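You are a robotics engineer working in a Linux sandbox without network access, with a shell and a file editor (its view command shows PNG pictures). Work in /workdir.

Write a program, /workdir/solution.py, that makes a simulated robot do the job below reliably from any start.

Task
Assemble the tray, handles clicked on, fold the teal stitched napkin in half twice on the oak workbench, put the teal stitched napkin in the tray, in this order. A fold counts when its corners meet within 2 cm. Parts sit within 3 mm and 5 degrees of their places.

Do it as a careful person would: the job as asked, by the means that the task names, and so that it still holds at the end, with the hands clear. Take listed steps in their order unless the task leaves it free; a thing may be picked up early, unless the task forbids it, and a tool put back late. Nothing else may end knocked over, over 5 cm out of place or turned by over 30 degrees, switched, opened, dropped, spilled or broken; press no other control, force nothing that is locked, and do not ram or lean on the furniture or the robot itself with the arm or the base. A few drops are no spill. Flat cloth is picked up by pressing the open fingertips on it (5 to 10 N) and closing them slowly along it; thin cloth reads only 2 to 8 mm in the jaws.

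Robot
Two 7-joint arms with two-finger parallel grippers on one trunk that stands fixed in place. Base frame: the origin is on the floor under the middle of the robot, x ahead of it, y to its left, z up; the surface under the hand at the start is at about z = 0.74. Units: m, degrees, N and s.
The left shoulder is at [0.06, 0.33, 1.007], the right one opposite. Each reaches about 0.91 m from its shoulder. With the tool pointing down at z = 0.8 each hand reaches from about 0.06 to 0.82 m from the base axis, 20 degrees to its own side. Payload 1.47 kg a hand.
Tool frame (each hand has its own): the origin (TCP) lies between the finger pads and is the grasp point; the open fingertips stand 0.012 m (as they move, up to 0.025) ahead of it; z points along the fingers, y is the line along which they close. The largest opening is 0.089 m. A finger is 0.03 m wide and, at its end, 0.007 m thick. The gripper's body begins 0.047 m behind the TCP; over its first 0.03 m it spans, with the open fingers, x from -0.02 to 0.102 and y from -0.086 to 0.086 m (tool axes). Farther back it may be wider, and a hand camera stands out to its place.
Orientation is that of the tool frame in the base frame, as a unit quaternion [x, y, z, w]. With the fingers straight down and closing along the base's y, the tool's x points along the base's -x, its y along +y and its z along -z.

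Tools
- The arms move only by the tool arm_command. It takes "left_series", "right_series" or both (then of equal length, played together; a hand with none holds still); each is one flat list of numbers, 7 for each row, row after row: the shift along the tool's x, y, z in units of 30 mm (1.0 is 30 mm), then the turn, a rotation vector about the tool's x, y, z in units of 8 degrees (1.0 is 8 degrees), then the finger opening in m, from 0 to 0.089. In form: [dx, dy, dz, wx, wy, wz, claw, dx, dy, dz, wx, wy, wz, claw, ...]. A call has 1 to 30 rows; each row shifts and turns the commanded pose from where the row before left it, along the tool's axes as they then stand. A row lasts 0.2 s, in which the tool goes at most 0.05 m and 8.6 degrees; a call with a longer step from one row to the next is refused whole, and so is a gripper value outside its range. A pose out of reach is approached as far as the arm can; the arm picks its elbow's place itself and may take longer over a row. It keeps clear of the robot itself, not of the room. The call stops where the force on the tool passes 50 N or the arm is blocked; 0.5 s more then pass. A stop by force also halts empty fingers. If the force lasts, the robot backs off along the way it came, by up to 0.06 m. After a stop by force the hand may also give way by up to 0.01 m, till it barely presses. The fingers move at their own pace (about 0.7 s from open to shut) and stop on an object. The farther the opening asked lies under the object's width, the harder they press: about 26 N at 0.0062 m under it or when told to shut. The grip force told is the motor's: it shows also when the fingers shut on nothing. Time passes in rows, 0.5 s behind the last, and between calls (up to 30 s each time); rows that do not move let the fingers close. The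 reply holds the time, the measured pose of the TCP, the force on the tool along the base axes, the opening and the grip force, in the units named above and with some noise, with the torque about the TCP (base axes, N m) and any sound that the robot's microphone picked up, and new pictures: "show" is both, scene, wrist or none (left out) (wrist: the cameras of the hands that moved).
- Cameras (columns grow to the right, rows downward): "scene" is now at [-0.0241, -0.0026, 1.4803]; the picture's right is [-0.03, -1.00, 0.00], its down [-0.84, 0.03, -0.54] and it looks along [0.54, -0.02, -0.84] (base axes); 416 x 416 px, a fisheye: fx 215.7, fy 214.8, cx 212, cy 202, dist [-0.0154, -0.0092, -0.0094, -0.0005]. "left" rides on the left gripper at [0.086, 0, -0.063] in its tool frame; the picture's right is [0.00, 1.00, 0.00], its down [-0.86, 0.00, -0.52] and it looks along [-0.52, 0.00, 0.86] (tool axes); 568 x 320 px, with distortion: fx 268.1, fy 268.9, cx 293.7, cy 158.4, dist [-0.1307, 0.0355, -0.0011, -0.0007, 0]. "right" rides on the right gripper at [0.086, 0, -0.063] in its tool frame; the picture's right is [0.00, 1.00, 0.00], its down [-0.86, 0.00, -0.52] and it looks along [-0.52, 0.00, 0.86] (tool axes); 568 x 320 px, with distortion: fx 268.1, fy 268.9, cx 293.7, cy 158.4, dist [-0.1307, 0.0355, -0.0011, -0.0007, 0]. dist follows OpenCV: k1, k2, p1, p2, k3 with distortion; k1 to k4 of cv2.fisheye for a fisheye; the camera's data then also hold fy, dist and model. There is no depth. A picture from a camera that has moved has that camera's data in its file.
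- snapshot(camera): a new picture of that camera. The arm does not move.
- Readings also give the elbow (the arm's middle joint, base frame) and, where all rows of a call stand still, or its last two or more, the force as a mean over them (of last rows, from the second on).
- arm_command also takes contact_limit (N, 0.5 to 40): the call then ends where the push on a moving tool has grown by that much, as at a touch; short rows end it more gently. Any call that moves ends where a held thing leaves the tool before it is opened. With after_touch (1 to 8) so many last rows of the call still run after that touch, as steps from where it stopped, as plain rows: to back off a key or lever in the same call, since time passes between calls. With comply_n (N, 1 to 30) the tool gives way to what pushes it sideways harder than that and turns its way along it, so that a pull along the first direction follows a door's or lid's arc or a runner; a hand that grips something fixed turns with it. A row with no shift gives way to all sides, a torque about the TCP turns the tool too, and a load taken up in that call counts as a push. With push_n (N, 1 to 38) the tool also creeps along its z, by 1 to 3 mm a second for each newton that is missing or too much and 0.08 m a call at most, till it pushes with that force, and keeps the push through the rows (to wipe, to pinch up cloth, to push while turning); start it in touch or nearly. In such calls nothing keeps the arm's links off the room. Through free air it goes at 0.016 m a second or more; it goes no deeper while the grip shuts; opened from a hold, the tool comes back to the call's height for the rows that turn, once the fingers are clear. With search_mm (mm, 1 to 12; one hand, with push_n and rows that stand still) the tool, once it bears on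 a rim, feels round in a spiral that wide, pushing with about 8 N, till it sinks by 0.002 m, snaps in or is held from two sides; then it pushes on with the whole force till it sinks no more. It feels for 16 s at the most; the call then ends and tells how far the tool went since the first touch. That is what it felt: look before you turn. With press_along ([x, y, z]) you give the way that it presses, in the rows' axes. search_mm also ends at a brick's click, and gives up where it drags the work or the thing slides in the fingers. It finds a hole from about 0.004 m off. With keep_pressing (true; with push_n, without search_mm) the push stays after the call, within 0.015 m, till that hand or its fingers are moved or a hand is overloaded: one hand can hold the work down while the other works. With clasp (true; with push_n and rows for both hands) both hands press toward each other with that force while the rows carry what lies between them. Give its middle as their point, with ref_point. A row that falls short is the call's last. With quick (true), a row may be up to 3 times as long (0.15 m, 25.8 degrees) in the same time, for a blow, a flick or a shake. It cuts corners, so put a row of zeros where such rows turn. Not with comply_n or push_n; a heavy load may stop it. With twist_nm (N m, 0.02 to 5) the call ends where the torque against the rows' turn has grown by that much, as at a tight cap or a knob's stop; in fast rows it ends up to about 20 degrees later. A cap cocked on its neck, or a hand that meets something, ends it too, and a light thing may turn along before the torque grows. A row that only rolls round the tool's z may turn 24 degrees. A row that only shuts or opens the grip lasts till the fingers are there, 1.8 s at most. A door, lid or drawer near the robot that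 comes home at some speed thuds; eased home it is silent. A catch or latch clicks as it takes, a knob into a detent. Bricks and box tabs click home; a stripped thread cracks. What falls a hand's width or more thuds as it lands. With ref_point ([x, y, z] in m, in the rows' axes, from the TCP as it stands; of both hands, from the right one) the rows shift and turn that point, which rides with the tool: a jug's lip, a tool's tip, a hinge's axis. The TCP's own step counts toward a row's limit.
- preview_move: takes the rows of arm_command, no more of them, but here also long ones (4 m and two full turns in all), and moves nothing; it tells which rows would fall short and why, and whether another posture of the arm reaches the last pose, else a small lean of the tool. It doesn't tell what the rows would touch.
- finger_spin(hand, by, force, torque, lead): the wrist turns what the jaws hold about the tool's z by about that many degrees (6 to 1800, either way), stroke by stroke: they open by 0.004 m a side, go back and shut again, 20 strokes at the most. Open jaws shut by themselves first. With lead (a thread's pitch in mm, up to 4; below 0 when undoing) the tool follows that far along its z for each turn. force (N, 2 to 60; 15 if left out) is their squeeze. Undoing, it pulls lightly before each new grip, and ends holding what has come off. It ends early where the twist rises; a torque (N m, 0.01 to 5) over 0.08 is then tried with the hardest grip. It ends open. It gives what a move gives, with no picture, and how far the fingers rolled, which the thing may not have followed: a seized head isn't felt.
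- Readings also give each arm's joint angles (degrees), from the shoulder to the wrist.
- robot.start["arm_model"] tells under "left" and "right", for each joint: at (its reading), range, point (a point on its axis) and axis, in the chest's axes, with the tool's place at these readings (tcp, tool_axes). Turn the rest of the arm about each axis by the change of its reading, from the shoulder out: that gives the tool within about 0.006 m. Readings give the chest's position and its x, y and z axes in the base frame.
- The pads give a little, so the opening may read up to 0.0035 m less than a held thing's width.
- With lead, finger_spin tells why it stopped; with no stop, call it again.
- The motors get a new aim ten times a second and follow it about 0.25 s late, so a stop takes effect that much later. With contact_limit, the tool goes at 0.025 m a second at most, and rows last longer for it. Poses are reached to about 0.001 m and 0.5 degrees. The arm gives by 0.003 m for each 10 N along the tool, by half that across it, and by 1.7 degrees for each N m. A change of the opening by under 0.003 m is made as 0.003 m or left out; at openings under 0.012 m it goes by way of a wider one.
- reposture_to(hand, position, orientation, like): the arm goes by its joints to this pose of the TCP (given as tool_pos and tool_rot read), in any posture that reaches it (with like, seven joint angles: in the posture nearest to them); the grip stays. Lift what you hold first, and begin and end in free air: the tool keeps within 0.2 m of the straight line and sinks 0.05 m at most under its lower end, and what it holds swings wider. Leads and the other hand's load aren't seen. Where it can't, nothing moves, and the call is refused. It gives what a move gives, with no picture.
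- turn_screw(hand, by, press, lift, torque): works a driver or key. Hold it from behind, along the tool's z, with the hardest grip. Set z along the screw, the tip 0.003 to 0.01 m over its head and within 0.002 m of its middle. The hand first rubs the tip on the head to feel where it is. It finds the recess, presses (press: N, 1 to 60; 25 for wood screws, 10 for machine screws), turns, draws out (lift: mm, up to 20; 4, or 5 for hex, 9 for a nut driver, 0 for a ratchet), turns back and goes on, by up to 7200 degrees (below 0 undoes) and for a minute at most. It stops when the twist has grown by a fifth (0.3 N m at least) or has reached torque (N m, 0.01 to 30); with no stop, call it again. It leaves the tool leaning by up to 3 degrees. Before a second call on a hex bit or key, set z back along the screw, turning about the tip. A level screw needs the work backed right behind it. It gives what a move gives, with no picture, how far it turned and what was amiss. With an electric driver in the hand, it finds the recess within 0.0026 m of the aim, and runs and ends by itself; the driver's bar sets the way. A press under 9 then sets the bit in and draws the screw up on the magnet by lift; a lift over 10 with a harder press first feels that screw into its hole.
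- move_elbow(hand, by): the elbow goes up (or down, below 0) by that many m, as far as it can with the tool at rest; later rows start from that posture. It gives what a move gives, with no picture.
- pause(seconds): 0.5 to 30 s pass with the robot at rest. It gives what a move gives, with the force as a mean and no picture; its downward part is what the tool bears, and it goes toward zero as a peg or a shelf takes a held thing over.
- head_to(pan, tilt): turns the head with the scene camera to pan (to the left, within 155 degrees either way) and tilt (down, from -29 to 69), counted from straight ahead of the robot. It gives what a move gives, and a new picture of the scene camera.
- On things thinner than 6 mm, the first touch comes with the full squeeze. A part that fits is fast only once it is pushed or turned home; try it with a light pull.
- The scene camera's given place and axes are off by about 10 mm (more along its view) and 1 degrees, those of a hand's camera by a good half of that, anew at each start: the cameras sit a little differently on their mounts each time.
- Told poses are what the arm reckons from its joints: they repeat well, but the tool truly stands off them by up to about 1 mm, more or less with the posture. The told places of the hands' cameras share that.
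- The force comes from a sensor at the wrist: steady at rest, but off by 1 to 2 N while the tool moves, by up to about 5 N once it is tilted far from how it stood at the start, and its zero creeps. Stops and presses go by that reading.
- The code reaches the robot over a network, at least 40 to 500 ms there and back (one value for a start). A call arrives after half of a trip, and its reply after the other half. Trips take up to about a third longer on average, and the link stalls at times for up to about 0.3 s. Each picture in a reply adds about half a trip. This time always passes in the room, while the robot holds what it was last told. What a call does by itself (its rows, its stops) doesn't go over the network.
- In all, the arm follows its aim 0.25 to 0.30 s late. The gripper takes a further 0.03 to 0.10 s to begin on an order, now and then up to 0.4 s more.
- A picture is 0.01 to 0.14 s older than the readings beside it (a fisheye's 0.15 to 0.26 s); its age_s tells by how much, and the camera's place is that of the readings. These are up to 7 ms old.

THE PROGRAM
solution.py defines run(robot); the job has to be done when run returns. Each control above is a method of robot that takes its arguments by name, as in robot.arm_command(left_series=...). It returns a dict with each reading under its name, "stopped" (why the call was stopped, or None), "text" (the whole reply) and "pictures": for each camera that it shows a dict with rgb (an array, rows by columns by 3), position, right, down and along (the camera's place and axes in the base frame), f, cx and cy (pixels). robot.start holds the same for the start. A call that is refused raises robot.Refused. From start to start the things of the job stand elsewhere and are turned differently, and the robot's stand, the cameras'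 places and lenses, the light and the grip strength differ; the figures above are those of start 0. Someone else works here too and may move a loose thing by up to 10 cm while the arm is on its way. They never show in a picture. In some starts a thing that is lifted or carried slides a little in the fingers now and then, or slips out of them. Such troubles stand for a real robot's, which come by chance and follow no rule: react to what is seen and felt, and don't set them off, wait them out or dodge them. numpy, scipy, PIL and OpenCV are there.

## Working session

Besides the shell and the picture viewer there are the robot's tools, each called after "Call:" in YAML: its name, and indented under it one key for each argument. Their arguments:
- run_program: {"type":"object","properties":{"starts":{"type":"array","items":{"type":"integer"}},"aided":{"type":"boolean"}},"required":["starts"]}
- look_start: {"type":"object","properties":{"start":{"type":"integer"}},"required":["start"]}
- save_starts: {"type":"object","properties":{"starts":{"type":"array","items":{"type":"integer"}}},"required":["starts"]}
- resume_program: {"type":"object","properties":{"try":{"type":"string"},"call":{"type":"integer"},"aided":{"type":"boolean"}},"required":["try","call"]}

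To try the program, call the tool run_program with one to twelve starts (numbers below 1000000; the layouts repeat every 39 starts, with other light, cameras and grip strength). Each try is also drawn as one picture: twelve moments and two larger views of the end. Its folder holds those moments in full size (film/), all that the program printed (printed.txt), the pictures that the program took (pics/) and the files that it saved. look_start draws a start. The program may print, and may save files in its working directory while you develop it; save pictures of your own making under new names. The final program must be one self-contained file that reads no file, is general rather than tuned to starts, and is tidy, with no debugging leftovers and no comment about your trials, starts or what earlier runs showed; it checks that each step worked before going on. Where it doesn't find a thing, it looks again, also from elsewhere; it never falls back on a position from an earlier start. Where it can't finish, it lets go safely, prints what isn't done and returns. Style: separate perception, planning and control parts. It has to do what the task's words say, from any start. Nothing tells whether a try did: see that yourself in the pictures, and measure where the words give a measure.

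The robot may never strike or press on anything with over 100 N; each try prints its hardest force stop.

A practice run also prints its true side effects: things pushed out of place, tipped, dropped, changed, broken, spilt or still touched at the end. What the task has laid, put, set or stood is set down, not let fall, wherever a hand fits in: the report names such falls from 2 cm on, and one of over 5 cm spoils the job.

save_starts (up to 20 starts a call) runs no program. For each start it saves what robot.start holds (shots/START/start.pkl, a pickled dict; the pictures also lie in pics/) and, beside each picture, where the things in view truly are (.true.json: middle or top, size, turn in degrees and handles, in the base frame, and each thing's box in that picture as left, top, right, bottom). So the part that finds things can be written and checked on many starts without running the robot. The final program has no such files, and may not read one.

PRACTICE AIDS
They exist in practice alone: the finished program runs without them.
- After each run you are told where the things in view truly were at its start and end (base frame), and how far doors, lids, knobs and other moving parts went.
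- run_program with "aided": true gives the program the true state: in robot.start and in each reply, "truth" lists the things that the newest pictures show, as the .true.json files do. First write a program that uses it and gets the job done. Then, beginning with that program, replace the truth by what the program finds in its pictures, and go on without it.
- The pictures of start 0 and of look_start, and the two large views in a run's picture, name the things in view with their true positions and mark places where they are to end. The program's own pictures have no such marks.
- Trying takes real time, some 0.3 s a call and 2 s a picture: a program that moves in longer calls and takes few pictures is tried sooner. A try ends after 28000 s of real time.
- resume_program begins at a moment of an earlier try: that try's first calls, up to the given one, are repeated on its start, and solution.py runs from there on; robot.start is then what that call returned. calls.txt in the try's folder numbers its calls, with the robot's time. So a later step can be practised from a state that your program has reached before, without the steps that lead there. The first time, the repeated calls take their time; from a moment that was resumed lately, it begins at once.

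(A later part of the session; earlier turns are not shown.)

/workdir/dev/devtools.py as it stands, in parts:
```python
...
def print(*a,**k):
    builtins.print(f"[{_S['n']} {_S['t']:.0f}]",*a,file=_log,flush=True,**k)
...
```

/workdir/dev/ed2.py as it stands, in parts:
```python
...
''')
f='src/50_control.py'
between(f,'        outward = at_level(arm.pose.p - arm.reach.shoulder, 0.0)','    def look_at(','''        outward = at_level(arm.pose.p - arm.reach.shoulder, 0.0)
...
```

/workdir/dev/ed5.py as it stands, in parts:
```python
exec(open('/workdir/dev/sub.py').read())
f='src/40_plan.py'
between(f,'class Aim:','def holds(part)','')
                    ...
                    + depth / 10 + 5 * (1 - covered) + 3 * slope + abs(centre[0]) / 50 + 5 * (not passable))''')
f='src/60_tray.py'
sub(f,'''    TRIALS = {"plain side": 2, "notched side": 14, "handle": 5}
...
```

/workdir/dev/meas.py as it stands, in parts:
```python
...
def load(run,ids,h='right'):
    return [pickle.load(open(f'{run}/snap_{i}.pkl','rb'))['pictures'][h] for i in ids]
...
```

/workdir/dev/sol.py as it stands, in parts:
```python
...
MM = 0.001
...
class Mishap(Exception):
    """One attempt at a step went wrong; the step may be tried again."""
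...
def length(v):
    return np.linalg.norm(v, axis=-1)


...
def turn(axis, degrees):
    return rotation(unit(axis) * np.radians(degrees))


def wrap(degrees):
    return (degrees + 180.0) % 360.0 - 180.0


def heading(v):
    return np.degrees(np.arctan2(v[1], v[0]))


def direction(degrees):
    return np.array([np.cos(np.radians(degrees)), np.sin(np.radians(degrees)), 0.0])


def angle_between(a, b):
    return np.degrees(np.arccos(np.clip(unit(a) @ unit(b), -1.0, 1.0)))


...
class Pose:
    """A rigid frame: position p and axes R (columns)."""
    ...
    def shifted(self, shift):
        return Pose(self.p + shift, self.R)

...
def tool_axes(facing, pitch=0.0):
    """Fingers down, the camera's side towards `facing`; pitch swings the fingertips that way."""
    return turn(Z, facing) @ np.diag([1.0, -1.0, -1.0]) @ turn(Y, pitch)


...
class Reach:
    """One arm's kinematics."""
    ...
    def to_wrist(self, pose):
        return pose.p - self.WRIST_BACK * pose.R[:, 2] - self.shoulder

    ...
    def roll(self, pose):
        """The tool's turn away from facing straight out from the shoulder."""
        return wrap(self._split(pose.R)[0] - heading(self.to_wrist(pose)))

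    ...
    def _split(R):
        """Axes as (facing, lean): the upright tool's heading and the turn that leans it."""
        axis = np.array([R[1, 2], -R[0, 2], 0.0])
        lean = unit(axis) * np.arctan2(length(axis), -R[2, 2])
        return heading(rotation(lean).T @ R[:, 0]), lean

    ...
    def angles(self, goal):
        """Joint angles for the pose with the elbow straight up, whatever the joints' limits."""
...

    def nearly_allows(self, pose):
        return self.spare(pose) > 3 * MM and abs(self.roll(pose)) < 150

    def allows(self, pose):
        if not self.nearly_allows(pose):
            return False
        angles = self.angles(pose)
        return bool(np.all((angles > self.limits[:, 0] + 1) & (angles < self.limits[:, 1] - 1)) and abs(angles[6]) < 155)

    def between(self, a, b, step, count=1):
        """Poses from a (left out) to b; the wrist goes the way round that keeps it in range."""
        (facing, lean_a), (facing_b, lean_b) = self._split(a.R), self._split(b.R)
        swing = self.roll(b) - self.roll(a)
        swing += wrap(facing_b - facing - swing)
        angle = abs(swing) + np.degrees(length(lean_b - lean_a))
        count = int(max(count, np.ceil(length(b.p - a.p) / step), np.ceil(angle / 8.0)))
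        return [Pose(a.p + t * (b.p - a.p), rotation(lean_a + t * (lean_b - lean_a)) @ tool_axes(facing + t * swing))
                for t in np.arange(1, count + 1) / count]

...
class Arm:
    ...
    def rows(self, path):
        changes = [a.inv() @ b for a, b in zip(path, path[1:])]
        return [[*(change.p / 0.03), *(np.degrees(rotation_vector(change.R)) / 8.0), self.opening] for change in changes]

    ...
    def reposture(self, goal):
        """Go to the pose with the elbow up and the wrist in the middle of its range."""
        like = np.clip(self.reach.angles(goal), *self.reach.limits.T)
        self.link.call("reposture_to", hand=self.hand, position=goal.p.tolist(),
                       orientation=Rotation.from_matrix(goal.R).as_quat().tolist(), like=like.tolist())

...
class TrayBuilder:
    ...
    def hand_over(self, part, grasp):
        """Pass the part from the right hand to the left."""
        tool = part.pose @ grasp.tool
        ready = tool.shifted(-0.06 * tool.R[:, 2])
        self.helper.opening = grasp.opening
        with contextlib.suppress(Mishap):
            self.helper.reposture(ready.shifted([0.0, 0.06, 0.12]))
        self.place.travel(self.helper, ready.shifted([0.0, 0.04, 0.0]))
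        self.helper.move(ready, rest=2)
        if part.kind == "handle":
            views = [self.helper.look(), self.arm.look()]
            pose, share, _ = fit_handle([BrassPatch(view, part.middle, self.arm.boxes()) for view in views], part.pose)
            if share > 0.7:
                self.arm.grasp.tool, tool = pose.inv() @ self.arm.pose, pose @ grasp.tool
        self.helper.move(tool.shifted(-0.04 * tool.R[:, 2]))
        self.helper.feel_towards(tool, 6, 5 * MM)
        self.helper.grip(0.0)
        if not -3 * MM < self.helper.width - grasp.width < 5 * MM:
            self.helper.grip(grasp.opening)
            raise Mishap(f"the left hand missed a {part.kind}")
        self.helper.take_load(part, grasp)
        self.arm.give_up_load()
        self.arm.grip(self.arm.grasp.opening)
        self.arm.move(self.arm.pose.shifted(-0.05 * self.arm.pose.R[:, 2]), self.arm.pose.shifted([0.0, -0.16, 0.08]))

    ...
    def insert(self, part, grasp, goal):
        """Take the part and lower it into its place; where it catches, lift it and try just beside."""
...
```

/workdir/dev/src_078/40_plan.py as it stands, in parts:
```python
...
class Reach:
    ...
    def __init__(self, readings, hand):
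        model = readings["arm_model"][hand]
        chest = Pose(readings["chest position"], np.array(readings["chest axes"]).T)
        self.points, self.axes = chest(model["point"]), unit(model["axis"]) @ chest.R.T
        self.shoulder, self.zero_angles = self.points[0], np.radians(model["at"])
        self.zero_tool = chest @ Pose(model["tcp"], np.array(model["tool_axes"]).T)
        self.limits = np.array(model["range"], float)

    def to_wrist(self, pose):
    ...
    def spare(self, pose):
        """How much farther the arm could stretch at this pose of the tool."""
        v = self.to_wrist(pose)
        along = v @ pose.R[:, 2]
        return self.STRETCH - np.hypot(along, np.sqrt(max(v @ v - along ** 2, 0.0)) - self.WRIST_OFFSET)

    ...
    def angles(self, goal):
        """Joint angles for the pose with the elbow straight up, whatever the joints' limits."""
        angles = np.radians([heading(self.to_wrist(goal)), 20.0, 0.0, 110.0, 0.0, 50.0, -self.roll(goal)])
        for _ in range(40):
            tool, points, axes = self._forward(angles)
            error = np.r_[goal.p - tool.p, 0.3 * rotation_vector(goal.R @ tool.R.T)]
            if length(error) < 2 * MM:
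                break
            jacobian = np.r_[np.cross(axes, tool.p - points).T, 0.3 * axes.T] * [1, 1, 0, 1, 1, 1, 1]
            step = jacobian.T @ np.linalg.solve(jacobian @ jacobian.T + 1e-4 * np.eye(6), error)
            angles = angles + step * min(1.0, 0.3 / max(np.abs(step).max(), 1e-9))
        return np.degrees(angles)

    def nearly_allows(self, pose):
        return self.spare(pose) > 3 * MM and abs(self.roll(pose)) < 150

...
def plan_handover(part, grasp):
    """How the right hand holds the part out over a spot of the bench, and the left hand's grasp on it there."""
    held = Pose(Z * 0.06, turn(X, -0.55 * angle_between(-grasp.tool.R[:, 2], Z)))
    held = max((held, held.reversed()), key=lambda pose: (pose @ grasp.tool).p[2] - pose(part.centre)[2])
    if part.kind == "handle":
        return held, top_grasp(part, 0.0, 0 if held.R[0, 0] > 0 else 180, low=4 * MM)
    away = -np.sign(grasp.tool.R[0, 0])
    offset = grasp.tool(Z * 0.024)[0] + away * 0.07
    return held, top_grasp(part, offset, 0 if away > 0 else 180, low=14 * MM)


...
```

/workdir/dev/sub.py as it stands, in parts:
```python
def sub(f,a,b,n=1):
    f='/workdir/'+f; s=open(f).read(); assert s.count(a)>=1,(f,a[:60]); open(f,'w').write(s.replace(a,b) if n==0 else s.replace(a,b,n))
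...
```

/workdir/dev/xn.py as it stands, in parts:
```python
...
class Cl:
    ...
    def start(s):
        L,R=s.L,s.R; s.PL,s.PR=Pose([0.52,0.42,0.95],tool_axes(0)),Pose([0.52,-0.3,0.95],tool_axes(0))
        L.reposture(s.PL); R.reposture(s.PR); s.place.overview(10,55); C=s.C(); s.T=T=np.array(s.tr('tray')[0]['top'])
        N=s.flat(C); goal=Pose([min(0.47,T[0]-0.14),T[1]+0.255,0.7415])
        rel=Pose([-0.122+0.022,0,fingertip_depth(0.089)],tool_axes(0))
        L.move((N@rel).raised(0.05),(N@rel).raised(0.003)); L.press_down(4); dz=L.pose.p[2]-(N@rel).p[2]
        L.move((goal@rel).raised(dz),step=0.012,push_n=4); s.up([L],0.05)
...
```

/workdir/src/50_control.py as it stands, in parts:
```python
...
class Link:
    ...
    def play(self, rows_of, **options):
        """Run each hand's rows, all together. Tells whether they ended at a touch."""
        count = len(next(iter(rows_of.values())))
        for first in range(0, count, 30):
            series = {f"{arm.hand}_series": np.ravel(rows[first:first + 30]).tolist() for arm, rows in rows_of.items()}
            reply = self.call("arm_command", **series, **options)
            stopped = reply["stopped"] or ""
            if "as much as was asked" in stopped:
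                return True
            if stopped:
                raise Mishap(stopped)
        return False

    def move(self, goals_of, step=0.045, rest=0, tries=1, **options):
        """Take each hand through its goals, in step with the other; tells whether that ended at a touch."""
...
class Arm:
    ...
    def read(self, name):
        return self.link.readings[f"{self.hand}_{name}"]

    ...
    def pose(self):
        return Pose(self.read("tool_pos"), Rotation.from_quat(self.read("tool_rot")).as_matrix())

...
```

Call:
run_program:
  starts: [2023,1021,2022]
  aided: true

```text
start 2023: the program ran to its end; ended at 142 s after 70 calls; force stops 0; side effects: none; picture: runs/082_start2023/film.png
truly, at the start (base frame, m): notched tray side middle [0.588, -0.17, 0.767], turned 0.0 degrees; plain tray side middle [0.588, -0.216, 0.763], turned 0.0 degrees; notched tray side middle [0.588, -0.262, 0.767], turned 0.0 degrees; plain tray side middle [0.588, -0.308, 0.763], turned 0.0 degrees; brass handle middle [0.648, -0.483, 0.744], turned 136.0 degrees; brass handle middle [0.53, -0.418, 0.748], turned 174.0 degrees; teal stitched napkin middle [0.615, 0.316, 0.741], its own corners [[0.74, 0.188, 0.741], [0.745, 0.432, 0.742], [0.498, 0.439, 0.741], [0.493, 0.195, 0.743]], 100% lying open; oak workbench top [0.598, -0.34, 0.74], turned -90.0 degrees; tray top [0.588, -0.025, 0.754], turned -90.0 degrees; tray parts board middle [0.588, -0.16, 0.751], turned -90.0 degrees; napkin tray middle [0.588, -0.025, 0.75], turned -90.0 degrees
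truly, at the end (base frame, m): notched tray side middle [0.361, -0.338, 0.743], turned 0.0 degrees; plain tray side middle [0.588, -0.216, 0.763], turned 0.0 degrees; notched tray side middle [0.588, -0.262, 0.767], turned 0.0 degrees; plain tray side middle [0.588, -0.308, 0.763], turned 0.0 degrees; brass handle middle [0.648, -0.483, 0.744], turned 136.0 degrees; brass handle middle [0.53, -0.418, 0.748], turned 174.0 degrees; teal stitched napkin middle [0.615, 0.316, 0.741], its own corners [[0.74, 0.188, 0.741], [0.745, 0.432, 0.742], [0.498, 0.439, 0.741], [0.493, 0.195, 0.743]], 100% lying open; oak workbench top [0.598, -0.34, 0.74], turned -90.0 degrees; tray top [0.588, -0.025, 0.754], turned -90.0 degrees; tray parts board middle [0.588, -0.16, 0.751], turned -90.0 degrees; napkin tray middle [0.588, -0.025, 0.75], turned -90.0 degrees

start 1021: the program ran to its end; ended at 163 s after 88 calls; force stops 0; side effects: nt left is still touched; picture: runs/082_start1021/film.png
truly, at the start (base frame, m): notched tray side middle [0.588, -0.22, 0.767], turned 0.0 degrees; plain tray side middle [0.588, -0.266, 0.763], turned 0.0 degrees; notched tray side middle [0.588, -0.312, 0.767], turned 0.0 degrees; plain tray side middle [0.588, -0.358, 0.763], turned 0.0 degrees; brass handle middle [0.609, -0.177, 0.757], turned -108.0 degrees; brass handle middle [0.479, -0.405, 0.75], turned -11.0 degrees; teal stitched napkin middle [0.559, 0.209, 0.741], its own corners [[0.667, 0.066, 0.741], [0.703, 0.308, 0.742], [0.459, 0.346, 0.741], [0.424, 0.104, 0.743]], 100% lying open; oak workbench top [0.598, -0.39, 0.74], turned -90.0 degrees; tray top [0.588, -0.075, 0.754], turned -90.0 degrees; napkin tray middle [0.588, -0.075, 0.75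], turned -90.0 degrees
truly, at the end (base frame, m): notched tray side middle [0.456, -0.061, 0.843], turned 19.0 degrees; plain tray side middle [0.588, -0.265, 0.763], turned 0.0 degrees; notched tray side middle [0.588, -0.311, 0.767], turned 0.0 degrees; plain tray side middle [0.588, -0.357, 0.763], turned 0.0 degrees; brass handle middle [0.609, -0.177, 0.757], turned -108.0 degrees; brass handle middle [0.479, -0.405, 0.75], turned -11.0 degrees; teal stitched napkin middle [0.559, 0.209, 0.741], its own corners [[0.667, 0.066, 0.741], [0.703, 0.308, 0.742], [0.459, 0.346, 0.741], [0.424, 0.104, 0.743]], 100% lying open; oak workbench top [0.598, -0.39, 0.74], turned -90.0 degrees; tray top [0.588, -0.074, 0.754], turned -90.0 degrees; napkin tray middle [0.588, -0.074, 0.75], turned -90.0 degrees; tray parts board middle [0.588, -0.209, 0.751], turned -90.0 degrees

start 2022: the program ran to its end; ended at 153 s after 88 calls; force stops 0; side effects: nt left is still touched; picture: runs/082_start2022/film.png
truly, at the start (base frame, m): notched tray side middle [0.638, -0.17, 0.767], turned 0.0 degrees; plain tray side middle [0.638, -0.216, 0.763], turned 0.0 degrees; notched tray side middle [0.638, -0.262, 0.767], turned 0.0 degrees; plain tray side middle [0.638, -0.308, 0.763], turned 0.0 degrees; brass handle middle [0.688, -0.238, 0.764], turned -4.0 degrees; brass handle middle [0.568, -0.393, 0.75], turned -41.0 degrees; teal stitched napkin middle [0.648, 0.294, 0.741], its own corners [[0.814, 0.229, 0.741], [0.718, 0.453, 0.742], [0.49, 0.358, 0.741], [0.586, 0.134, 0.743]], 100% lying open; oak workbench top [0.648, -0.34, 0.74], turned -90.0 degrees; tray top [0.638, -0.025, 0.754], turned -90.0 degrees; tray parts board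 middle [0.638, -0.16, 0.751], turned -90.0 degrees; napkin tray middle [0.638, -0.025, 0.75], turned -90.0 degrees
truly, at the end (base frame, m): notched tray side middle [0.51, -0.06, 0.824], turned 20.0 degrees; plain tray side middle [0.638, -0.216, 0.763], turned 0.0 degrees; notched tray side middle [0.638, -0.262, 0.767], turned 0.0 degrees; plain tray side middle [0.638, -0.308, 0.763], turned 0.0 degrees; brass handle middle [0.568, -0.393, 0.75], turned -41.0 degrees; teal stitched napkin middle [0.648, 0.294, 0.741], its own corners [[0.814, 0.229, 0.741], [0.718, 0.453, 0.742], [0.49, 0.358, 0.741], [0.586, 0.134, 0.743]], 100% lying open; oak workbench top [0.648, -0.34, 0.74], turned -90.0 degrees; tray top [0.638, -0.025, 0.754], turned -90.0 degrees; napkin tray middle [0.638, -0.025, 0.75], turned -90.0 degrees; tray parts board middle [0.638, -0.16, 0.751], turned -90.0 degrees
```

```bash
cd /workdir; for f in runs/082_*/log.txt; do echo $f; grep -a -A40 "HAND lying" $f | grep -av "r\[" | cut -c1-210; done
```

```text
runs/082_start1021/log.txt
[65 119] HAND lying [346.4, -319.6, 744.3] yaw -179.9 tilt 92.5
[65 119] < plan_loose_grasp True w 34.0 op 54.0 tip [-0.0, -1.5, 17.0] z [-0. -1.  0.] roll -8 (0.6s)
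[68 126] < plan_spot [355.0, -60.0, 739.9] (0.0s)
[70 134]   . repos {'hand': 'left', 'position': [0.28714312255879954, 0.07568310099002867, 0.9844627473797563]} l[287.6,75.4,984.1] F[-0.2,0.5,0.1] w88.8 J[24,-44,2,163,60,54,170] 
[71 136]   . arm_c  l[286.8,55.3,864.8] F[-0.3,0.2,0.4] w25.6 J[32,-20,3,165,89,40,138] 
[72 137]   . arm_c  l[286.7,15.5,864.5] F[-0.2,0.4,0.2] w25.6 J[35,-14,7,160,96,36,137] 
[73 138]   . arm_c  l[286.9,0.5,851.7] F[-0.4,0.6,0.2] w25.6 J[36,-9,8,158,102,35,133] 
[74 141]   . arm_c {'contact_limit': 6} l[287.5,-30.4,825.7] F[-0.2,0.5,0.3] w25.6 J[38,0,11,152,112,32,125] 
[75 142]   . arm_c  l[287.1,-30.1,824.9] F[-0.1,0.1,0.2] w6.0 J[38,0,11,152,112,32,126] 
[81 153]   . arm_c  l[386.9,21.2,924.8] F[0.0,0.4,-0.3] w6.0 J[28,-9,1,145,74,44,152] 
[81 153] < plan_spot [355.0, -60.0, 739.9] (0.0s)
[82 155]   . arm_c  l[390.9,12.2,925.4] F[-0.2,0.4,0.0] w6.0 J[12,-9,19,143,70,43,175] 
[82 155] ODD {'left hand out of reach, approached as far as the arm can': 'row 5 (row 5: joint 7 at its end (1 is at the shoulder); short by 0.003 m and 6.0 degrees)'} {}
[83 157]   . arm_c  l[390.3,-72.4,838.9] F[-0.1,0.5,-0.1] w6.0 J[19,14,26,133,86,25,162] 
[84 158]   . arm_c  l[392.9,-72.4,836.8] F[-0.3,0.4,-0.2] w6.0 J[41,13,4,132,84,28,175] 
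[84 158] ODD {'left hand out of reach, approached as far as the arm can': 'row 2 (row 2: joint 7 at its end (1 is at the shoulder); short by 0.001 m and 3.0 degrees)'} {}
[85 160]   . arm_c  l[392.6,-70.8,856.6] F[-0.1,0.3,-0.4] w6.0 J[87,13,-44,133,89,37,176] 
[85 160] ODD {'left hand out of reach, approached as far as the arm can': 'row 1 (row 1: joint 7 at its end (1 is at the shoulder); short by 0.024 m and 2.0 degrees)'} {}
[86 162]   . arm_c  l[392.8,-69.5,874.4] F[0.0,0.4,-0.3] w6.0 J[82,9,-38,134,87,34,175] 
[86 162] ODD {'left hand out of reach, approached as far as the arm can': 'row 1 (row 1: joint 7 at its end (1 is at the shoulder); short by 0.02 m and 2.0 degrees)'} {}
[87 162] REFUSED reposture_to it found no way there; nothing moved
[88 162] REFUSED reposture_to it found no way there; nothing moved
[88 162] CRASH Traceback (most recent call last):
  File "solution.py", line 2517, in run
    try: (globals().get('experiment') or _run)(Recorder(robot))
         ~~~~~~~~~~~~~~~~~~~~~~~~~~~~~~~~~~~~~^^^^^^^^^^^^^^^^^
  File "solution.py", line 2621, in experiment
    if v.get('hand'): return hand_test(place,scout,tray)
                             ~~~~~~~~~^^^^^^^^^^^^^^^^^^
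  File "solution.py", line 2613, in hand_test
    tray.stand_up(side); scout.locate(side); print('HAND stood',fp(side.pose))
    ~~~~~~~~~~~~~^^^^^^
runs/082_start2022/log.txt
[67 116] HAND lying [408.8, -299.8, 743.1] yaw 180.0 tilt 90.0
[67 116] < plan_loose_grasp True w 34.0 op 54.0 tip [0.0, -1.5, 17.0] z [ 0. -1.  0.] roll -8 (0.6s)
[70 122] < plan_spot [410.0, -60.0, 740.1] (0.0s)
[72 130]   . repos {'hand': 'left', 'position': [0.3398468703323897, 0.07466524861420595, 0.9838759296989422]} l[339.8,75.2,983.8] F[-0.3,0.0,0.7] w88.8 J[20,-31,1,155,61,54,164] 
[73 132]   . arm_c  l[339.0,53.6,863.7] F[-0.5,0.0,0.6] w25.5 J[26,-10,3,157,86,42,137] 
[74 133]   . arm_c  l[339.9,14.2,864.1] F[-0.3,0.1,0.7] w25.5 J[29,-6,7,152,91,38,137] 
[75 134]   . arm_c  l[340.5,-0.1,851.0] F[-0.2,-0.1,0.3] w25.5 J[30,-2,8,150,95,37,134] 
[76 137]   . arm_c {'contact_limit': 6} l[340.1,-30.9,824.7] F[-0.1,0.0,0.5] w25.5 J[32,6,11,145,103,34,128] 
[77 138]   . arm_c  l[339.8,-31.2,824.7] F[-0.5,-0.4,1.0] w5.9 J[32,6,11,145,103,34,128] 
[81 145]   . arm_c  l[439.7,20.3,924.7] F[-0.2,0.1,0.7] w5.9 J[23,-1,2,136,71,46,152] 
[81 145] < plan_spot [410.0, -60.0, 740.1] (0.0s)
[82 148]   . arm_c  l[444.7,9.8,924.2] F[-0.8,-0.3,-0.3] w5.9 J[-68,-33,85,132,85,71,175] 
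[82 148] ODD {'left hand out of reach, approached as far as the arm can': 'row 5 (row 5: joint 7 at its end (1 is at the shoulder); short by 0.001 m and 3.0 degrees)'} {}
[83 150]   . arm_c  l[445.0,-73.1,836.7] F[-0.3,0.2,0.3] w5.9 J[-80,-42,110,124,102,65,172] 
[84 151]   . arm_c  l[446.2,-71.9,835.3] F[-0.6,-0.2,0.2] w5.9 J[-100,-25,135,124,90,46,176] 
[84 151] ODD {'left hand out of reach, approached as far as the arm can': 'row 2 (row 2: joint 7 at its end (1 is at the shoulder); short by 0.002 m and 6.0 degrees)'} {}
[85 152]   . arm_c  l[445.6,-71.5,844.7] F[-0.9,0.1,0.3] w5.9 J[-99,-24,134,124,89,46,176] 
[85 152] ODD {'left hand out of reach, approached as far as the arm can': 'row 1 (row 1: joint 7 at its end (1 is at the shoulder); short by 0.033 m and 1.0 degrees)'} {}
[86 153]   . arm_c  l[445.6,-71.4,855.3] F[-0.1,0.1,0.5] w5.9 J[-98,-22,133,125,88,46,175] 
[86 153] ODD {'left hand out of reach, approached as far as the arm can': 'row 1 (row 1: joint 7 at its end (1 is at the shoulder); short by 0.031 m and 1.0 degrees)'} {}
[87 153] REFUSED reposture_to it found no way there; nothing moved
[88 153] REFUSED reposture_to it found no way there; nothing moved
[88 153] CRASH Traceback (most recent call last):
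  File "solution.py", line 2517, in run
    try: (globals().get('experiment') or _run)(Recorder(robot))
         ~~~~~~~~~~~~~~~~~~~~~~~~~~~~~~~~~~~~~^^^^^^^^^^^^^^^^^
  File "solution.py", line 2621, in experiment
    if v.get('hand'): return hand_test(place,scout,tray)
                             ~~~~~~~~~^^^^^^^^^^^^^^^^^^
  File "solution.py", line 2613, in hand_test
    tray.stand_up(side); scout.locate(side); print('HAND stood',fp(side.pose))
    ~~~~~~~~~~~~~^^^^^^
  File "solution.py", line 1938, in stand_up
    self.put_aside(self.helper, turn(Z, 0 if second.tool.R[0, 0] > 0 else 180))
runs/082_start2023/log.txt
[65 129] HAND lying [431.4, -178.4, 799.5] yaw 91.7 tilt 37.9
[65 129] < plan_loose_grasp False w 6.0 op 26.0 tip [-0.3, 0.0, 0.2] z [-0.04  0.   -1.  ] roll 54 (2.2s)
[70 142] CRASH Traceback (most recent call last):
  File "solution.py", line 2517, in run
    try: (globals().get('experiment') or _run)(Recorder(robot))
         ~~~~~~~~~~~~~~~~~~~~~~~~~~~~~~~~~~~~~^^^^^^^^^^^^^^^^^
  File "solution.py", line 2621, in experiment
    if v.get('hand'): return hand_test(place,scout,tray)
                             ~~~~~~~~~^^^^^^^^^^^^^^^^^^
  File "solution.py", line 2613, in hand_test
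    tray.stand_up(side); scout.locate(side); print('HAND stood',fp(side.pose))
    ~~~~~~~~~~~~~^^^^^^
  File "solution.py", line 1926, in stand_up
    self.take(self.arm, part, grasp)
    ~~~~~~~~~^^^^^^^^^^^^^^^^^^^^^^^
  File "solution.py", line 1891, in take
    raise Mishap(f"the fingers missed a {part.kind}")
<run_path>.Mishap: the fingers missed a notched side

[70 142] END
```

```bash
cd /workdir && cat > /tmp/e4.py <<'EOF'
exec(open('/workdir/dev/sub.py').read())
f='src/40_plan.py'
sub(f,"        swing = self.roll(b) - self.roll(a)\n","        swing = self.wrist_turn(b) - self.wrist_turn(a)\n")
sub(f,"    def nearly_allows(self, pose):",'''    def wrist_turn(self, pose):
        """The last joint's angle: it is the roll, unless the tool leans far to one side."""
        lean = np.degrees(self._split(pose.R)[1])
        if length(lean) > 45 and abs(lean @ direction(heading(self.to_wrist(pose)))) > 30:
            return wrap(self.angles(pose)[6])
        return self.roll(pose)

    def nearly_allows(self, pose):''')
sub('src/50_control.py',"""                raise Mishap(stopped)
""","""                raise Mishap(stopped)
            if "out of reach" in reply["text"]:
                break
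""")
EOF
python3 /tmp/e4.py; dev/build.sh dev dev/x_f.py dev/x_n3.py; cat > /tmp/t.py <<'EOF'
import sys,pickle; sys.path.insert(0,'/workdir/dev')
from sol import *
s=pickle.load(open('/workdir/shots/0/start.pkl','rb'))
for hand,sg in(('left',1),('right',-1)):
  r=Reach(s,hand)
  for p in ([0.387,0.021,0.925],[0.287,-0.03,0.825],[0.27,0.076,0.98],[0.49,-0.03,0.825],[0.44,0.02,0.925]):
    p=np.array(p)*[1,sg,1]
    for facing in (0,180):
        a=Pose(p,turn(X,-50*sg)@tool_axes(facing)); b=Pose([0.425,-0.06*sg,0.8],tool_axes(0))
        path=r.between(a,b,0.045)
        print(hand,p,facing,a.R[:,2].round(1),'roll',round(r.roll(a)),'turn',round(r.wrist_turn(a)),'up',round(r.angles(b)[6]),round(r.roll(b)),'J7',[round(wrap(r.angles(q)[6])) for q in path[::4]])
EOF
python3 /tmp/t.py; printf 'hand=1\nhand=-1\nhand=-1\n' > dev/queue.txt
```

```text
left [0.387 0.021 0.925] 0 [ 0.  -0.8 -0.6] roll 20 turn -29 up 47 47 J7 [-21, 27]
left [0.387 0.021 0.925] 180 [ 0.  -0.8 -0.6] roll -160 turn 151 up 47 47 J7 [147, 130, 115, 102, 90, 78, 63, 47]
left [ 0.287 -0.03   0.825] 0 [ 0.  -0.8 -0.6] roll 37 turn -57 up 47 47 J7 [-45, 28]
left [ 0.287 -0.03   0.825] 180 [ 0.  -0.8 -0.6] roll -143 turn 123 up 47 47 J7 [120, 107, 99, 93, 88, 79, 65, 47]
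left [0.27  0.076 0.98 ] 0 [ 0.  -0.8 -0.6] roll 17 turn -7 up 47 47 J7 [-4, 29]
left [0.27  0.076 0.98 ] 180 [ 0.  -0.8 -0.6] roll -163 turn 173 up 47 47 J7 [167, 146, 126, 109, 94, 79, 64, 47]
left [ 0.49  -0.03   0.825] 0 [ 0.  -0.8 -0.6] roll 22 turn -41 up 47 47 J7 [-32, 25]
left [ 0.49  -0.03   0.825] 180 [ 0.  -0.8 -0.6] roll -158 turn 139 up 47 47 J7 [135, 119, 106, 95, 85, 75, 63, 47]
left [0.44  0.02  0.925] 0 [ 0.  -0.8 -0.6] roll 18 turn -29 up 47 47 J7 [-21, 26]
left [0.44  0.02  0.925] 180 [ 0.  -0.8 -0.6] roll -162 turn 151 up 47 47 J7 [146, 129, 114, 101, 89, 77, 63, 47]
right [ 0.387 -0.021  0.925] 0 [ 0.   0.8 -0.6] roll -20 turn -29 up 47 -47 J7 [-21, 27]
right [ 0.387 -0.021  0.925] 180 [ 0.   0.8 -0.6] roll 160 turn 151 up 47 -47 J7 [159, -168, -134, -97, -59, -21, 14, 47]
right [0.287 0.03  0.825] 0 [ 0.   0.8 -0.6] roll -37 turn -56 up 47 -47 J7 [-44, 28]
right [0.287 0.03  0.825] 180 [ 0.   0.8 -0.6] roll 143 turn 124 up 47 -47 J7 [133, 170, -150, -106, -61, -21, 15, 47]
right [ 0.27  -0.076  0.98 ] 0 [ 0.   0.8 -0.6] roll -17 turn -7 up 47 -47 J7 [-4, 29]
right [ 0.27  -0.076  0.98 ] 180 [ 0.   0.8 -0.6] roll 163 turn 173 up 47 -47 J7 [180, -152, -122, -90, -55, -20, 15, 47]
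right [0.49  0.03  0.825] 0 [ 0.   0.8 -0.6] roll -22 turn -41 up 47 -47 J7 [-32, 25]
right [0.49  0.03  0.825] 180 [ 0.   0.8 -0.6] roll 158 turn 139 up 47 -47 J7 [147, -179, -143, -104, -64, -24, 13, 47]
right [ 0.44  -0.02   0.925] 0 [ 0.   0.8 -0.6] roll -18 turn -29 up 47 -47 J7 [-21, 26]
right [ 0.44  -0.02   0.925] 180 [ 0.   0.8 -0.6] roll 162 turn 151 up 47 -47 J7 [159, -169, -134, -98, -60, -23, 13, 47]
```

```bash
cd /workdir && cat > /tmp/e5.py <<'EOF'
exec(open('/workdir/dev/sub.py').read())
f='src/40_plan.py'
sub(f,"        swing = self.wrist_turn(b) - self.wrist_turn(a)\n","        swing = self.wrist_turn(a, b)\n")
between(f,"    def wrist_turn(self, pose):","    def nearly_allows",'''    def wrist_turn(self, a, b):
        """About how far the wrist turns between two poses: as the roll does, unless the left hand leans to take a part over."""
        sideways = max(abs(self._split(pose.R)[1] @ direction(heading(self.to_wrist(pose)))) for pose in (a, b))
        if self.shoulder[1] > 0 and np.degrees(sideways) > 25:
            return wrap(self.angles(b)[6]) - wrap(self.angles(a)[6])
        return self.roll(b) - self.roll(a)

''')
sub('src/60_tray.py',"self.helper.reposture(ready.shifted([0.0, 0.06, 0.12]))","self.helper.reposture(ready.shifted([0.06, 0.02, 0.1]))")
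EOF
python3 /tmp/e5.py; dev/build.sh dev dev/x_f.py dev/x_n3.py; cat > /tmp/t.py <<'EOF'
import sys,pickle; sys.path.insert(0,'/workdir/dev')
from sol import *
s=pickle.load(open('/workdir/shots/0/start.pkl','rb'))
r=Reach(s,'left'); park=Pose([0.48,0.52,0.98],tool_axes(0)); bad=0;n=0
for x,y,lean,facing in itertools.product((0.25,0.27,0.3,0.35,0.42),(-0.2,-0.1,-0.03,0.05),(38,44,50,59),(0,180)):
    tool=Pose([x+(0.14 if facing==0 else 0),y,0.825],turn(X,-lean)@tool_axes(facing)); ready=tool.shifted(-0.06*tool.R[:,2])
    if not r.allows(tool): print('not allowed',x,y,lean,facing,round(r.angles(tool)[6])); continue
    seq=[ready.shifted([0.06,0.02,0.1]),ready.shifted([0,0.04,0]),ready,tool,tool.shifted([0.1,0.05,0.1]),Pose([x+0.14,y-0.03,0.8],tool_axes(0)),park]
    J=[];rows=[]
    for a,b in list(zip(seq,seq[1:]))+[(ready,park)]:
        p=r.between(a,b,0.045); rows.append(len(p)); J+=[wrap(r.angles(q)[6]) for q in [a]+p]
    n+=1
    if max(np.abs(J))>168 or max(rows[:4])>8 or max(rows)>33: bad+=1; print(x,y,lean,facing,rows,round(max(J)),round(min(J)))
print(bad,n)
EOF
python3 /tmp/t.py
```

```text
not allowed 0.25 -0.2 38 180 162
0.25 -0.2 44 180 [45, 1, 2, 4, 28, 18, 28] 174 -177
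0.25 -0.1 38 180 [45, 1, 2, 4, 28, 16, 28] 178 -170
0.25 -0.1 44 180 [3, 1, 2, 4, 28, 16, 28] 179 -24
0.25 -0.03 38 180 [45, 1, 2, 4, 28, 14, 28] 173 -173
0.25 -0.03 44 180 [3, 1, 2, 4, 28, 14, 28] 175 -24
0.25 0.05 38 180 [3, 1, 2, 4, 28, 12, 28] 178 -24
not allowed 0.25 0.05 44 180 133
not allowed 0.25 0.05 50 180 124
not allowed 0.25 0.05 59 180 113
not allowed 0.27 -0.2 38 180 164
0.27 -0.2 44 180 [45, 1, 2, 4, 28, 18, 28] 174 -177
0.27 -0.1 38 180 [45, 1, 2, 4, 28, 16, 28] 177 -173
0.27 -0.1 44 180 [3, 1, 2, 4, 28, 16, 28] 177 -24
0.27 -0.03 38 180 [45, 1, 2, 4, 28, 14, 28] 171 -176
0.27 -0.03 44 180 [3, 1, 2, 4, 28, 14, 28] 173 -24
0.27 0.05 38 180 [3, 1, 2, 4, 28, 12, 28] 175 -24
not allowed 0.27 0.05 44 180 133
not allowed 0.27 0.05 50 180 124
not allowed 0.27 0.05 59 180 113
not allowed 0.3 -0.2 38 180 166
0.3 -0.2 44 180 [45, 1, 2, 4, 28, 18, 28] 172 -179
0.3 -0.1 38 180 [45, 1, 2, 4, 28, 16, 28] 176 -173
0.3 -0.1 44 180 [3, 1, 2, 4, 28, 16, 28] 174 -24
0.3 -0.03 38 180 [45, 1, 2, 4, 28, 14, 28] 170 -180
0.3 -0.03 44 180 [3, 1, 2, 4, 28, 14, 28] 170 -24
not allowed 0.3 0.05 38 180 144
not allowed 0.3 0.05 44 180 133
not allowed 0.3 0.05 50 180 125
not allowed 0.3 0.05 59 180 114
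not allowed 0.35 -0.2 38 180 169
0.35 -0.2 44 180 [3, 1, 2, 4, 28, 18, 28] 180 -24
0.35 -0.1 38 180 [45, 1, 2, 4, 28, 15, 28] 175 -177
0.35 -0.1 44 180 [3, 1, 2, 4, 28, 15, 28] 172 -24
0.35 -0.03 38 180 [3, 1, 2, 4, 28, 14, 28] 177 -24
not allowed 0.35 -0.03 59 180 118
not allowed 0.35 0.05 38 180 144
not allowed 0.35 0.05 44 180 135
not allowed 0.35 0.05 50 180 126
not allowed 0.35 0.05 59 180 117
not allowed 0.42 -0.2 38 180 173
not allowed 0.42 -0.2 44 180 158
0.42 -0.2 50 180 [3, 1, 2, 4, 29, 18, 29] 168 -24
not allowed 0.42 -0.1 38 180 159
0.42 -0.1 44 180 [3, 1, 2, 4, 28, 16, 28] 171 -24
not allowed 0.42 -0.03 38 180 152
not allowed 0.42 -0.03 44 180 142
not allowed 0.42 -0.03 50 180 133
not allowed 0.42 -0.03 59 180 123
not allowed 0.42 0.05 38 180 147
not allowed 0.42 0.05 44 180 138
not allowed 0.42 0.05 50 180 130
not allowed 0.42 0.05 59 180 121
23 130
```

```bash
cd /workdir && cat > /tmp/e6.py <<'EOF'
exec(open('/workdir/dev/sub.py').read())
f='src/40_plan.py'
sub(f,"        self.limits = np.array(model[\"range\"], float)\n","        self.limits, self.is_left = np.array(model[\"range\"], float), hand == \"left\"\n")
sub(f,"""        angles = np.radians([heading(self.to_wrist(goal)), 20.0, 0.0, 110.0, 0.0, 50.0, -self.roll(goal)])
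""","""        way = -1 if self.is_left else 1
        angles = np.radians([way * heading(self.to_wrist(goal)), 20.0, 0.0, 110.0, 0.0, 50.0, -way * self.roll(goal)])
""")
sub(f,"""        return np.degrees(angles)
""","""        angles = np.degrees(angles)
        if self.is_left and angles[6] < -150:
            angles[6] += 360
        return angles
""")
sub(f,"""        if self.shoulder[1] > 0 and np.degrees(sideways) > 25:
            return wrap(self.angles(b)[6]) - wrap(self.angles(a)[6])
""","""        if self.is_left and np.degrees(sideways) > 25:
            return self.angles(b)[6] - self.angles(a)[6]
""")
sub(f,"turn(X, -0.55 * angle_between(-grasp.tool.R[:, 2], Z))","turn(X, -50)")
sub('src/60_tray.py',"ready.shifted([0.06, 0.02, 0.1])","ready.shifted([0.04, 0.0, 0.07])")
EOF
python3 /tmp/e6.py; dev/build.sh dev dev/x_f.py dev/x_n3.py; sed -i 's/(38,44,50,59)/(50,)/; s/\[0.06,0.02,0.1\]/[0.04,0,0.07]/; s/(0.25,0.27,0.3,0.35,0.42)/(0.25,0.27,0.3,0.35,0.42,0.5)/' /tmp/t.py; python3 /tmp/t.py; grep -n "angle_between" src/*.py; grep -n "def plan_handover" -A12 src/40_plan.py
```

```text
not allowed 0.25 0.05 50 180 124
not allowed 0.27 0.05 50 180 124
not allowed 0.3 0.05 50 180 125
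not allowed 0.35 0.05 50 180 126
not allowed 0.42 -0.03 50 180 133
not allowed 0.42 0.05 50 180 130
0.5 -0.2 50 180 [3, 1, 2, 4, 29, 18, 29] 171 -24
not allowed 0.5 -0.1 50 180 144
not allowed 0.5 -0.03 50 180 140
not allowed 0.5 0.05 50 180 136
1 39
src/00_head.py:63:def angle_between(a, b):
src/00_head.py:114:        return angle_between(self.R[:, 2], Z)
src/30_find.py:283:    flat = pose.turned(np.cross(face, Z), angle_between(face, Z), centre)
src/30_find.py:399:        if len(choices) < 4 and all(angle_between(pose.R[:, 2], other.R[:, 2]) > 25
266:def plan_handover(part, grasp):
267-    """How the right hand holds the part out over a spot of the bench, and the left hand's grasp on it there."""
268-    held = Pose(Z * 0.06, turn(X, -50))
269-    held = max((held, held.reversed()), key=lambda pose: (pose @ grasp.tool).p[2] - pose(part.centre)[2])
270-    if part.kind == "handle":
271-        return held, top_grasp(part, 0.0, 0 if held.R[0, 0] > 0 else 180, low=4 * MM)
272-    away = -np.sign(grasp.tool.R[0, 0])
273-    offset = grasp.tool(Z * 0.024)[0] + away * 0.07
274-    return held, top_grasp(part, offset, 0 if away > 0 else 180, low=14 * MM)
275-
276-
277-def plan_spot(bench, kit, part, needs, near=MID_BENCH):
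278-    """A free place on the bench near a given one; `needs` pairs arms' reaches with tool poses counted from that place."""
```

```bash
cd /workdir && sed -i "s/facing,round(r.angles(tool)\[6\]))/facing,np.round(r.angles(tool)),round(r.roll(tool)),round(r.spare(tool),3))/" /tmp/t.py; python3 /tmp/t.py
```

```text
not allowed 0.25 0.05 50 180 [ 42. -15.   0. 168. 106.  37. 124.] -155 0.503
not allowed 0.27 0.05 50 180 [ 38. -12.   0. 165. 103.  38. 124.] -157 0.487
not allowed 0.3 0.05 50 180 [ 34.  -7.   0. 161.  99.  40. 125.] -159 0.461
not allowed 0.35 0.05 50 180 [ 28.   0.   0. 153.  92.  43. 126.] -163 0.416
not allowed 0.42 -0.03 50 180 [ 34.  15.   0. 134.  92.  40. 133.] -155 0.319
not allowed 0.42 0.05 50 180 [ 22.   9.   0. 141.  85.  45. 130.] -166 0.35
0.5 -0.2 50 180 [3, 1, 2, 4, 29, 18, 29] 171 -24
not allowed 0.5 -0.1 50 180 [ 35.  29.   0. 112.  85.  39. 144.] -151 0.215
not allowed 0.5 -0.03 50 180 [ 28.  24.   0. 120.  83.  43. 140.] -159 0.247
not allowed 0.5 0.05 50 180 [ 18.  20.   0. 126.  77.  48. 136.] -168 0.273
1 39
```

```bash
cd /workdir && python3 - <<'EOF'
exec(open('/workdir/dev/sub.py').read())
sub('src/40_plan.py',"return self.spare(pose) > 3 * MM and abs(self.roll(pose)) < 150","return self.spare(pose) > 3 * MM and (self.is_left or abs(self.roll(pose)) < 150)")
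EOF
dev/build.sh dev dev/x_f.py dev/x_n3.py; python3 /tmp/t.py; printf 'hand=1\nhand=-1\nhand=-1\nhand=1\n' > dev/queue.txt
```

```text
0.5 -0.2 50 180 [3, 1, 2, 4, 29, 18, 29] 171 -24
1 48
```

Call:
run_program:
  starts: [1020,1021,2022]
  aided: true

```text
start 1020: the program ran to its end; ended at 179 s after 85 calls; force stops 0; side effects: none; picture: runs/083_start1020/film.png
truly, at the start (base frame, m): notched tray side middle [0.588, -0.17, 0.767], turned 0.0 degrees; plain tray side middle [0.588, -0.216, 0.763], turned 0.0 degrees; notched tray side middle [0.588, -0.262, 0.767], turned 0.0 degrees; plain tray side middle [0.588, -0.308, 0.763], turned 0.0 degrees; brass handle middle [0.668, -0.368, 0.75], turned -106.0 degrees; brass handle middle [0.539, -0.411, 0.749], turned -173.0 degrees; teal stitched napkin middle [0.559, 0.245, 0.741], its own corners [[0.686, 0.118, 0.741], [0.688, 0.362, 0.742], [0.441, 0.367, 0.741], [0.439, 0.123, 0.743]], 100% lying open; oak workbench top [0.598, -0.34, 0.74], turned -90.0 degrees; tray top [0.588, -0.025, 0.754], turned -90.0 degrees; napkin tray middle [0.588, -0.025, 0.75], turned -90.0 degrees
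truly, at the end (base frame, m): notched tray side middle [0.341, -0.339, 0.743], turned 0.0 degrees; plain tray side middle [0.588, -0.216, 0.763], turned 0.0 degrees; notched tray side middle [0.588, -0.262, 0.767], turned 0.0 degrees; plain tray side middle [0.588, -0.308, 0.763], turned 0.0 degrees; brass handle middle [0.539, -0.411, 0.749], turned -173.0 degrees; teal stitched napkin middle [0.559, 0.245, 0.741], its own corners [[0.686, 0.118, 0.741], [0.688, 0.362, 0.742], [0.441, 0.367, 0.741], [0.439, 0.123, 0.743]], 100% lying open; oak workbench top [0.598, -0.34, 0.74], turned -90.0 degrees; tray top [0.588, -0.025, 0.754], turned -90.0 degrees

start 1021: the program ran to its end; ended at 177 s after 91 calls; force stops 0; side effects: none; picture: runs/083_start1021/film.png
truly, at the start (base frame, m): notched tray side middle [0.588, -0.22, 0.767], turned 0.0 degrees; plain tray side middle [0.588, -0.266, 0.763], turned 0.0 degrees; notched tray side middle [0.588, -0.312, 0.767], turned 0.0 degrees; plain tray side middle [0.588, -0.358, 0.763], turned 0.0 degrees; brass handle middle [0.609, -0.177, 0.757], turned -108.0 degrees; brass handle middle [0.479, -0.405, 0.75], turned -11.0 degrees; teal stitched napkin middle [0.559, 0.209, 0.741], its own corners [[0.667, 0.066, 0.741], [0.703, 0.308, 0.742], [0.459, 0.346, 0.741], [0.424, 0.104, 0.743]], 100% lying open; oak workbench top [0.598, -0.39, 0.74], turned -90.0 degrees; tray top [0.588, -0.075, 0.754], turned -90.0 degrees; napkin tray middle [0.588, -0.075, 0.75], turned -90.0 degrees
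truly, at the end (base frame, m): notched tray side middle [0.356, -0.061, 0.761], turned -180.0 degrees; plain tray side middle [0.588, -0.266, 0.763], turned 0.0 degrees; notched tray side middle [0.588, -0.312, 0.767], turned 0.0 degrees; plain tray side middle [0.588, -0.358, 0.763], turned 0.0 degrees; brass handle middle [0.609, -0.177, 0.757], turned -108.0 degrees; brass handle middle [0.479, -0.405, 0.75], turned -11.0 degrees; teal stitched napkin middle [0.559, 0.209, 0.741], its own corners [[0.667, 0.066, 0.741], [0.703, 0.308, 0.742], [0.459, 0.346, 0.741], [0.424, 0.104, 0.743]], 100% lying open; oak workbench top [0.598, -0.39, 0.74], turned -90.0 degrees; tray top [0.588, -0.075, 0.754], turned -90.0 degrees; napkin tray middle [0.588, -0.075, 0.75], turned -90.0 degrees; tray parts board middle [0.588, -0.21, 0.751], turned -90.0 degrees; reel stand leaflet middle [0.856, 0.73, 1.133], turned -90.0 degrees

start 2022: the program ran to its end; ended at 169 s after 89 calls; force stops 0; side effects: none; picture: runs/083_start2022/film.png
truly, at the start (base frame, m): notched tray side middle [0.638, -0.17, 0.767], turned 0.0 degrees; plain tray side middle [0.638, -0.216, 0.763], turned 0.0 degrees; notched tray side middle [0.638, -0.262, 0.767], turned 0.0 degrees; plain tray side middle [0.638, -0.308, 0.763], turned 0.0 degrees; brass handle middle [0.688, -0.238, 0.764], turned -4.0 degrees; brass handle middle [0.568, -0.393, 0.75], turned -41.0 degrees; teal stitched napkin middle [0.648, 0.294, 0.741], its own corners [[0.814, 0.229, 0.741], [0.718, 0.453, 0.742], [0.49, 0.358, 0.741], [0.586, 0.134, 0.743]], 100% lying open; oak workbench top [0.648, -0.34, 0.74], turned -90.0 degrees; tray top [0.638, -0.025, 0.754], turned -90.0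 degrees; tray parts board middle [0.638, -0.16, 0.751], turned -90.0 degrees; napkin tray middle [0.638, -0.025, 0.75], turned -90.0 degrees
truly, at the end (base frame, m): notched tray side middle [0.41, -0.06, 0.761], turned -180.0 degrees; notched tray side middle [0.638, -0.261, 0.767], turned 0.0 degrees; teal stitched napkin middle [0.648, 0.294, 0.741], its own corners [[0.814, 0.229, 0.741], [0.718, 0.453, 0.742], [0.49, 0.358, 0.741], [0.586, 0.134, 0.743]], 100% lying open; tray top [0.638, -0.025, 0.754], turned -90.0 degrees; napkin tray middle [0.638, -0.025, 0.75], turned -90.0 degrees; tray parts board middle [0.638, -0.159, 0.751], turned -90.0 degrees
```

```bash
cd /workdir; for f in runs/083_*/log.txt; do echo $f; grep -a -A40 "HAND lying" $f | grep -av "r\[\|^ " | cut -c1-170; done
```

```text
runs/083_start1020/log.txt
<run_path>.FellShort: the arm fell short of a pose

[85 179] END
runs/083_start1021/log.txt
[65 119] HAND lying [350.6, -319.3, 743.3] yaw 0.3 tilt 90.0
[65 119] < plan_loose_grasp True w 34.0 op 54.0 tip [0.0, -1.5, 17.0] z [ 0. -1.  0.] roll 2 (0.5s)
[68 126] < plan_spot [345.0, -335.0, 740.3] (0.1s)
[71 138]   . repos {'hand': 'left', 'position': [0.4548913180204082, -0.2595673548499821, 0.9329749676776193]} l[455.2,-259.5,933.0] F[-0.2,0.4,0.2] w88.8 J[50,30,2,96,70
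[72 140]   . arm_c  l[414.6,-218.9,863.5] F[-0.9,0.7,0.2] w25.6 J[46,28,8,108,88,25,-26] 
[73 141]   . arm_c  l[414.4,-259.7,862.6] F[-0.3,0.4,0.2] w25.6 J[49,34,8,101,84,23,-20] 
[74 142]   . arm_c  l[415.6,-274.7,850.0] F[0.1,0.6,0.5] w25.6 J[50,37,9,97,84,22,-20] 
[75 145]   . arm_c {'contact_limit': 6} l[414.0,-306.7,823.7] F[-0.2,0.3,0.3] w25.6 J[52,44,9,90,84,19,-20] 
[76 146]   . arm_c  l[413.6,-306.8,823.7] F[-1.4,0.3,0.2] w6.0 J[52,44,9,90,83,19,-19] 
[82 158]   . arm_c  l[513.7,-256.7,924.5] F[-0.2,0.5,-0.3] w6.0 J[48,38,-1,85,67,36,-3] 
[82 158] < plan_spot [355.0, -60.0, 740.3] (0.0s)
[83 161]   . arm_c  l[425.1,-60.7,803.8] F[0.3,0.0,-0.4] w6.0 J[72,28,-27,112,17,44,35] 
[84 165]   . arm_c {'contact_limit': 3} l[424.1,-60.9,776.9] F[-0.3,0.1,0.4] w6.0 J[71,30,-25,113,19,41,34] stopped in row 16 (left hand): the force on the tool changed b
[85 166]   . arm_c  l[425.0,-61.0,777.1] F[0.2,-0.1,-0.1] w26.0 J[70,30,-25,113,19,41,34] 
[86 167]   . arm_c  l[424.4,-60.3,831.7] F[0.2,-0.4,-0.2] w26.0 J[72,24,-27,112,15,47,36] 
[87 171]   . arm_c  l[477.9,521.1,981.0] F[0.3,0.1,0.3] w26.0 J[53,-10,-74,117,-10,66,-16] 
[91 176] < fit_standing_side share 0.95 [355.1, -61.0, 740.3] yaw -179.9 tilt 0.0 err [-0.9, -0.0, 0.3] true yaw -180.0 tilt 0 (0.1s)
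[91 176] HAND stood [355.1, -61.0, 740.3] yaw -179.9 tilt 0.0
[91 176] END
runs/083_start2022/log.txt
[63 112] HAND lying [404.7, -320.3, 744.9] yaw 179.9 tilt 91.2
[63 112] < plan_loose_grasp True w 34.0 op 54.0 tip [-0.0, -2.4, 17.0] z [-0.01 -1.    0.  ] roll -5 (0.5s)
[66 119] < plan_spot [410.0, -60.0, 740.2] (0.0s)
[68 126]   . repos {'hand': 'left', 'position': [0.38055727020181523, 0.015454067380105112, 0.9343949688585467]} l[380.1,15.8,934.8] F[-0.6,0.1,0.9] w88.8 J[28,-11,2,146,
[69 128]   . arm_c  l[341.1,54.9,863.9] F[-0.2,-0.2,0.6] w25.5 J[28,-10,0,156,84,43,136] 
[70 130]   . arm_c  l[340.7,16.0,864.4] F[-0.2,0.2,0.7] w25.5 J[31,-6,4,152,90,39,137] 
[71 130]   . arm_c  l[340.6,0.2,851.8] F[-0.3,-0.2,0.6] w25.5 J[32,-2,6,150,95,38,134] 
[72 133]   . arm_c {'contact_limit': 6} l[340.2,-31.2,825.6] F[-0.2,-0.1,0.8] w25.5 J[34,6,8,145,103,35,128] 
[73 134]   . arm_c  l[340.5,-30.9,825.2] F[-0.2,1.4,0.6] w5.9 J[34,6,8,145,103,35,128] 
[79 145]   . arm_c  l[439.9,20.3,925.5] F[-0.4,0.1,0.2] w5.9 J[25,-1,0,136,72,47,151] 
[79 145] < plan_spot [410.0, -60.0, 740.2] (0.0s)
[80 152]   . arm_c  l[481.5,-60.8,803.7] F[-0.4,-0.2,-0.3] w5.9 J[39,31,5,102,-3,46,46] 
[81 153]   . arm_c  l[481.4,-60.7,803.9] F[-0.3,-0.1,-0.3] w5.9 J[39,31,5,102,-3,46,46] 
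[82 157]   . arm_c {'contact_limit': 3} l[480.1,-61.0,778.4] F[0.2,-0.1,-0.2] w5.9 J[39,34,5,103,-4,44,45] stopped in row 16 (left hand): the force on the tool changed by
[83 158]   . arm_c  l[479.9,-60.9,778.3] F[-0.3,0.0,0.1] w25.9 J[39,34,5,103,-4,43,45] 
[84 159]   . arm_c  l[479.5,-61.1,834.0] F[-0.2,-0.1,-0.1] w25.9 J[38,28,5,102,-3,50,45] 
[85 163]   . arm_c  l[482.0,520.0,979.8] F[0.1,-0.1,-0.3] w25.9 J[1,-2,-25,117,-1,65,-24] 
[89 168] < fit_standing_side share 0.94 [408.7, -59.5, 740.2] yaw 0.1 tilt 0.0 err [-1.3, 0.5, 0.2] true yaw -180.0 tilt 0 (0.1s)
[89 168] HAND stood [408.7, -59.5, 740.2] yaw 0.1 tilt 0.0
[89 168] END
```

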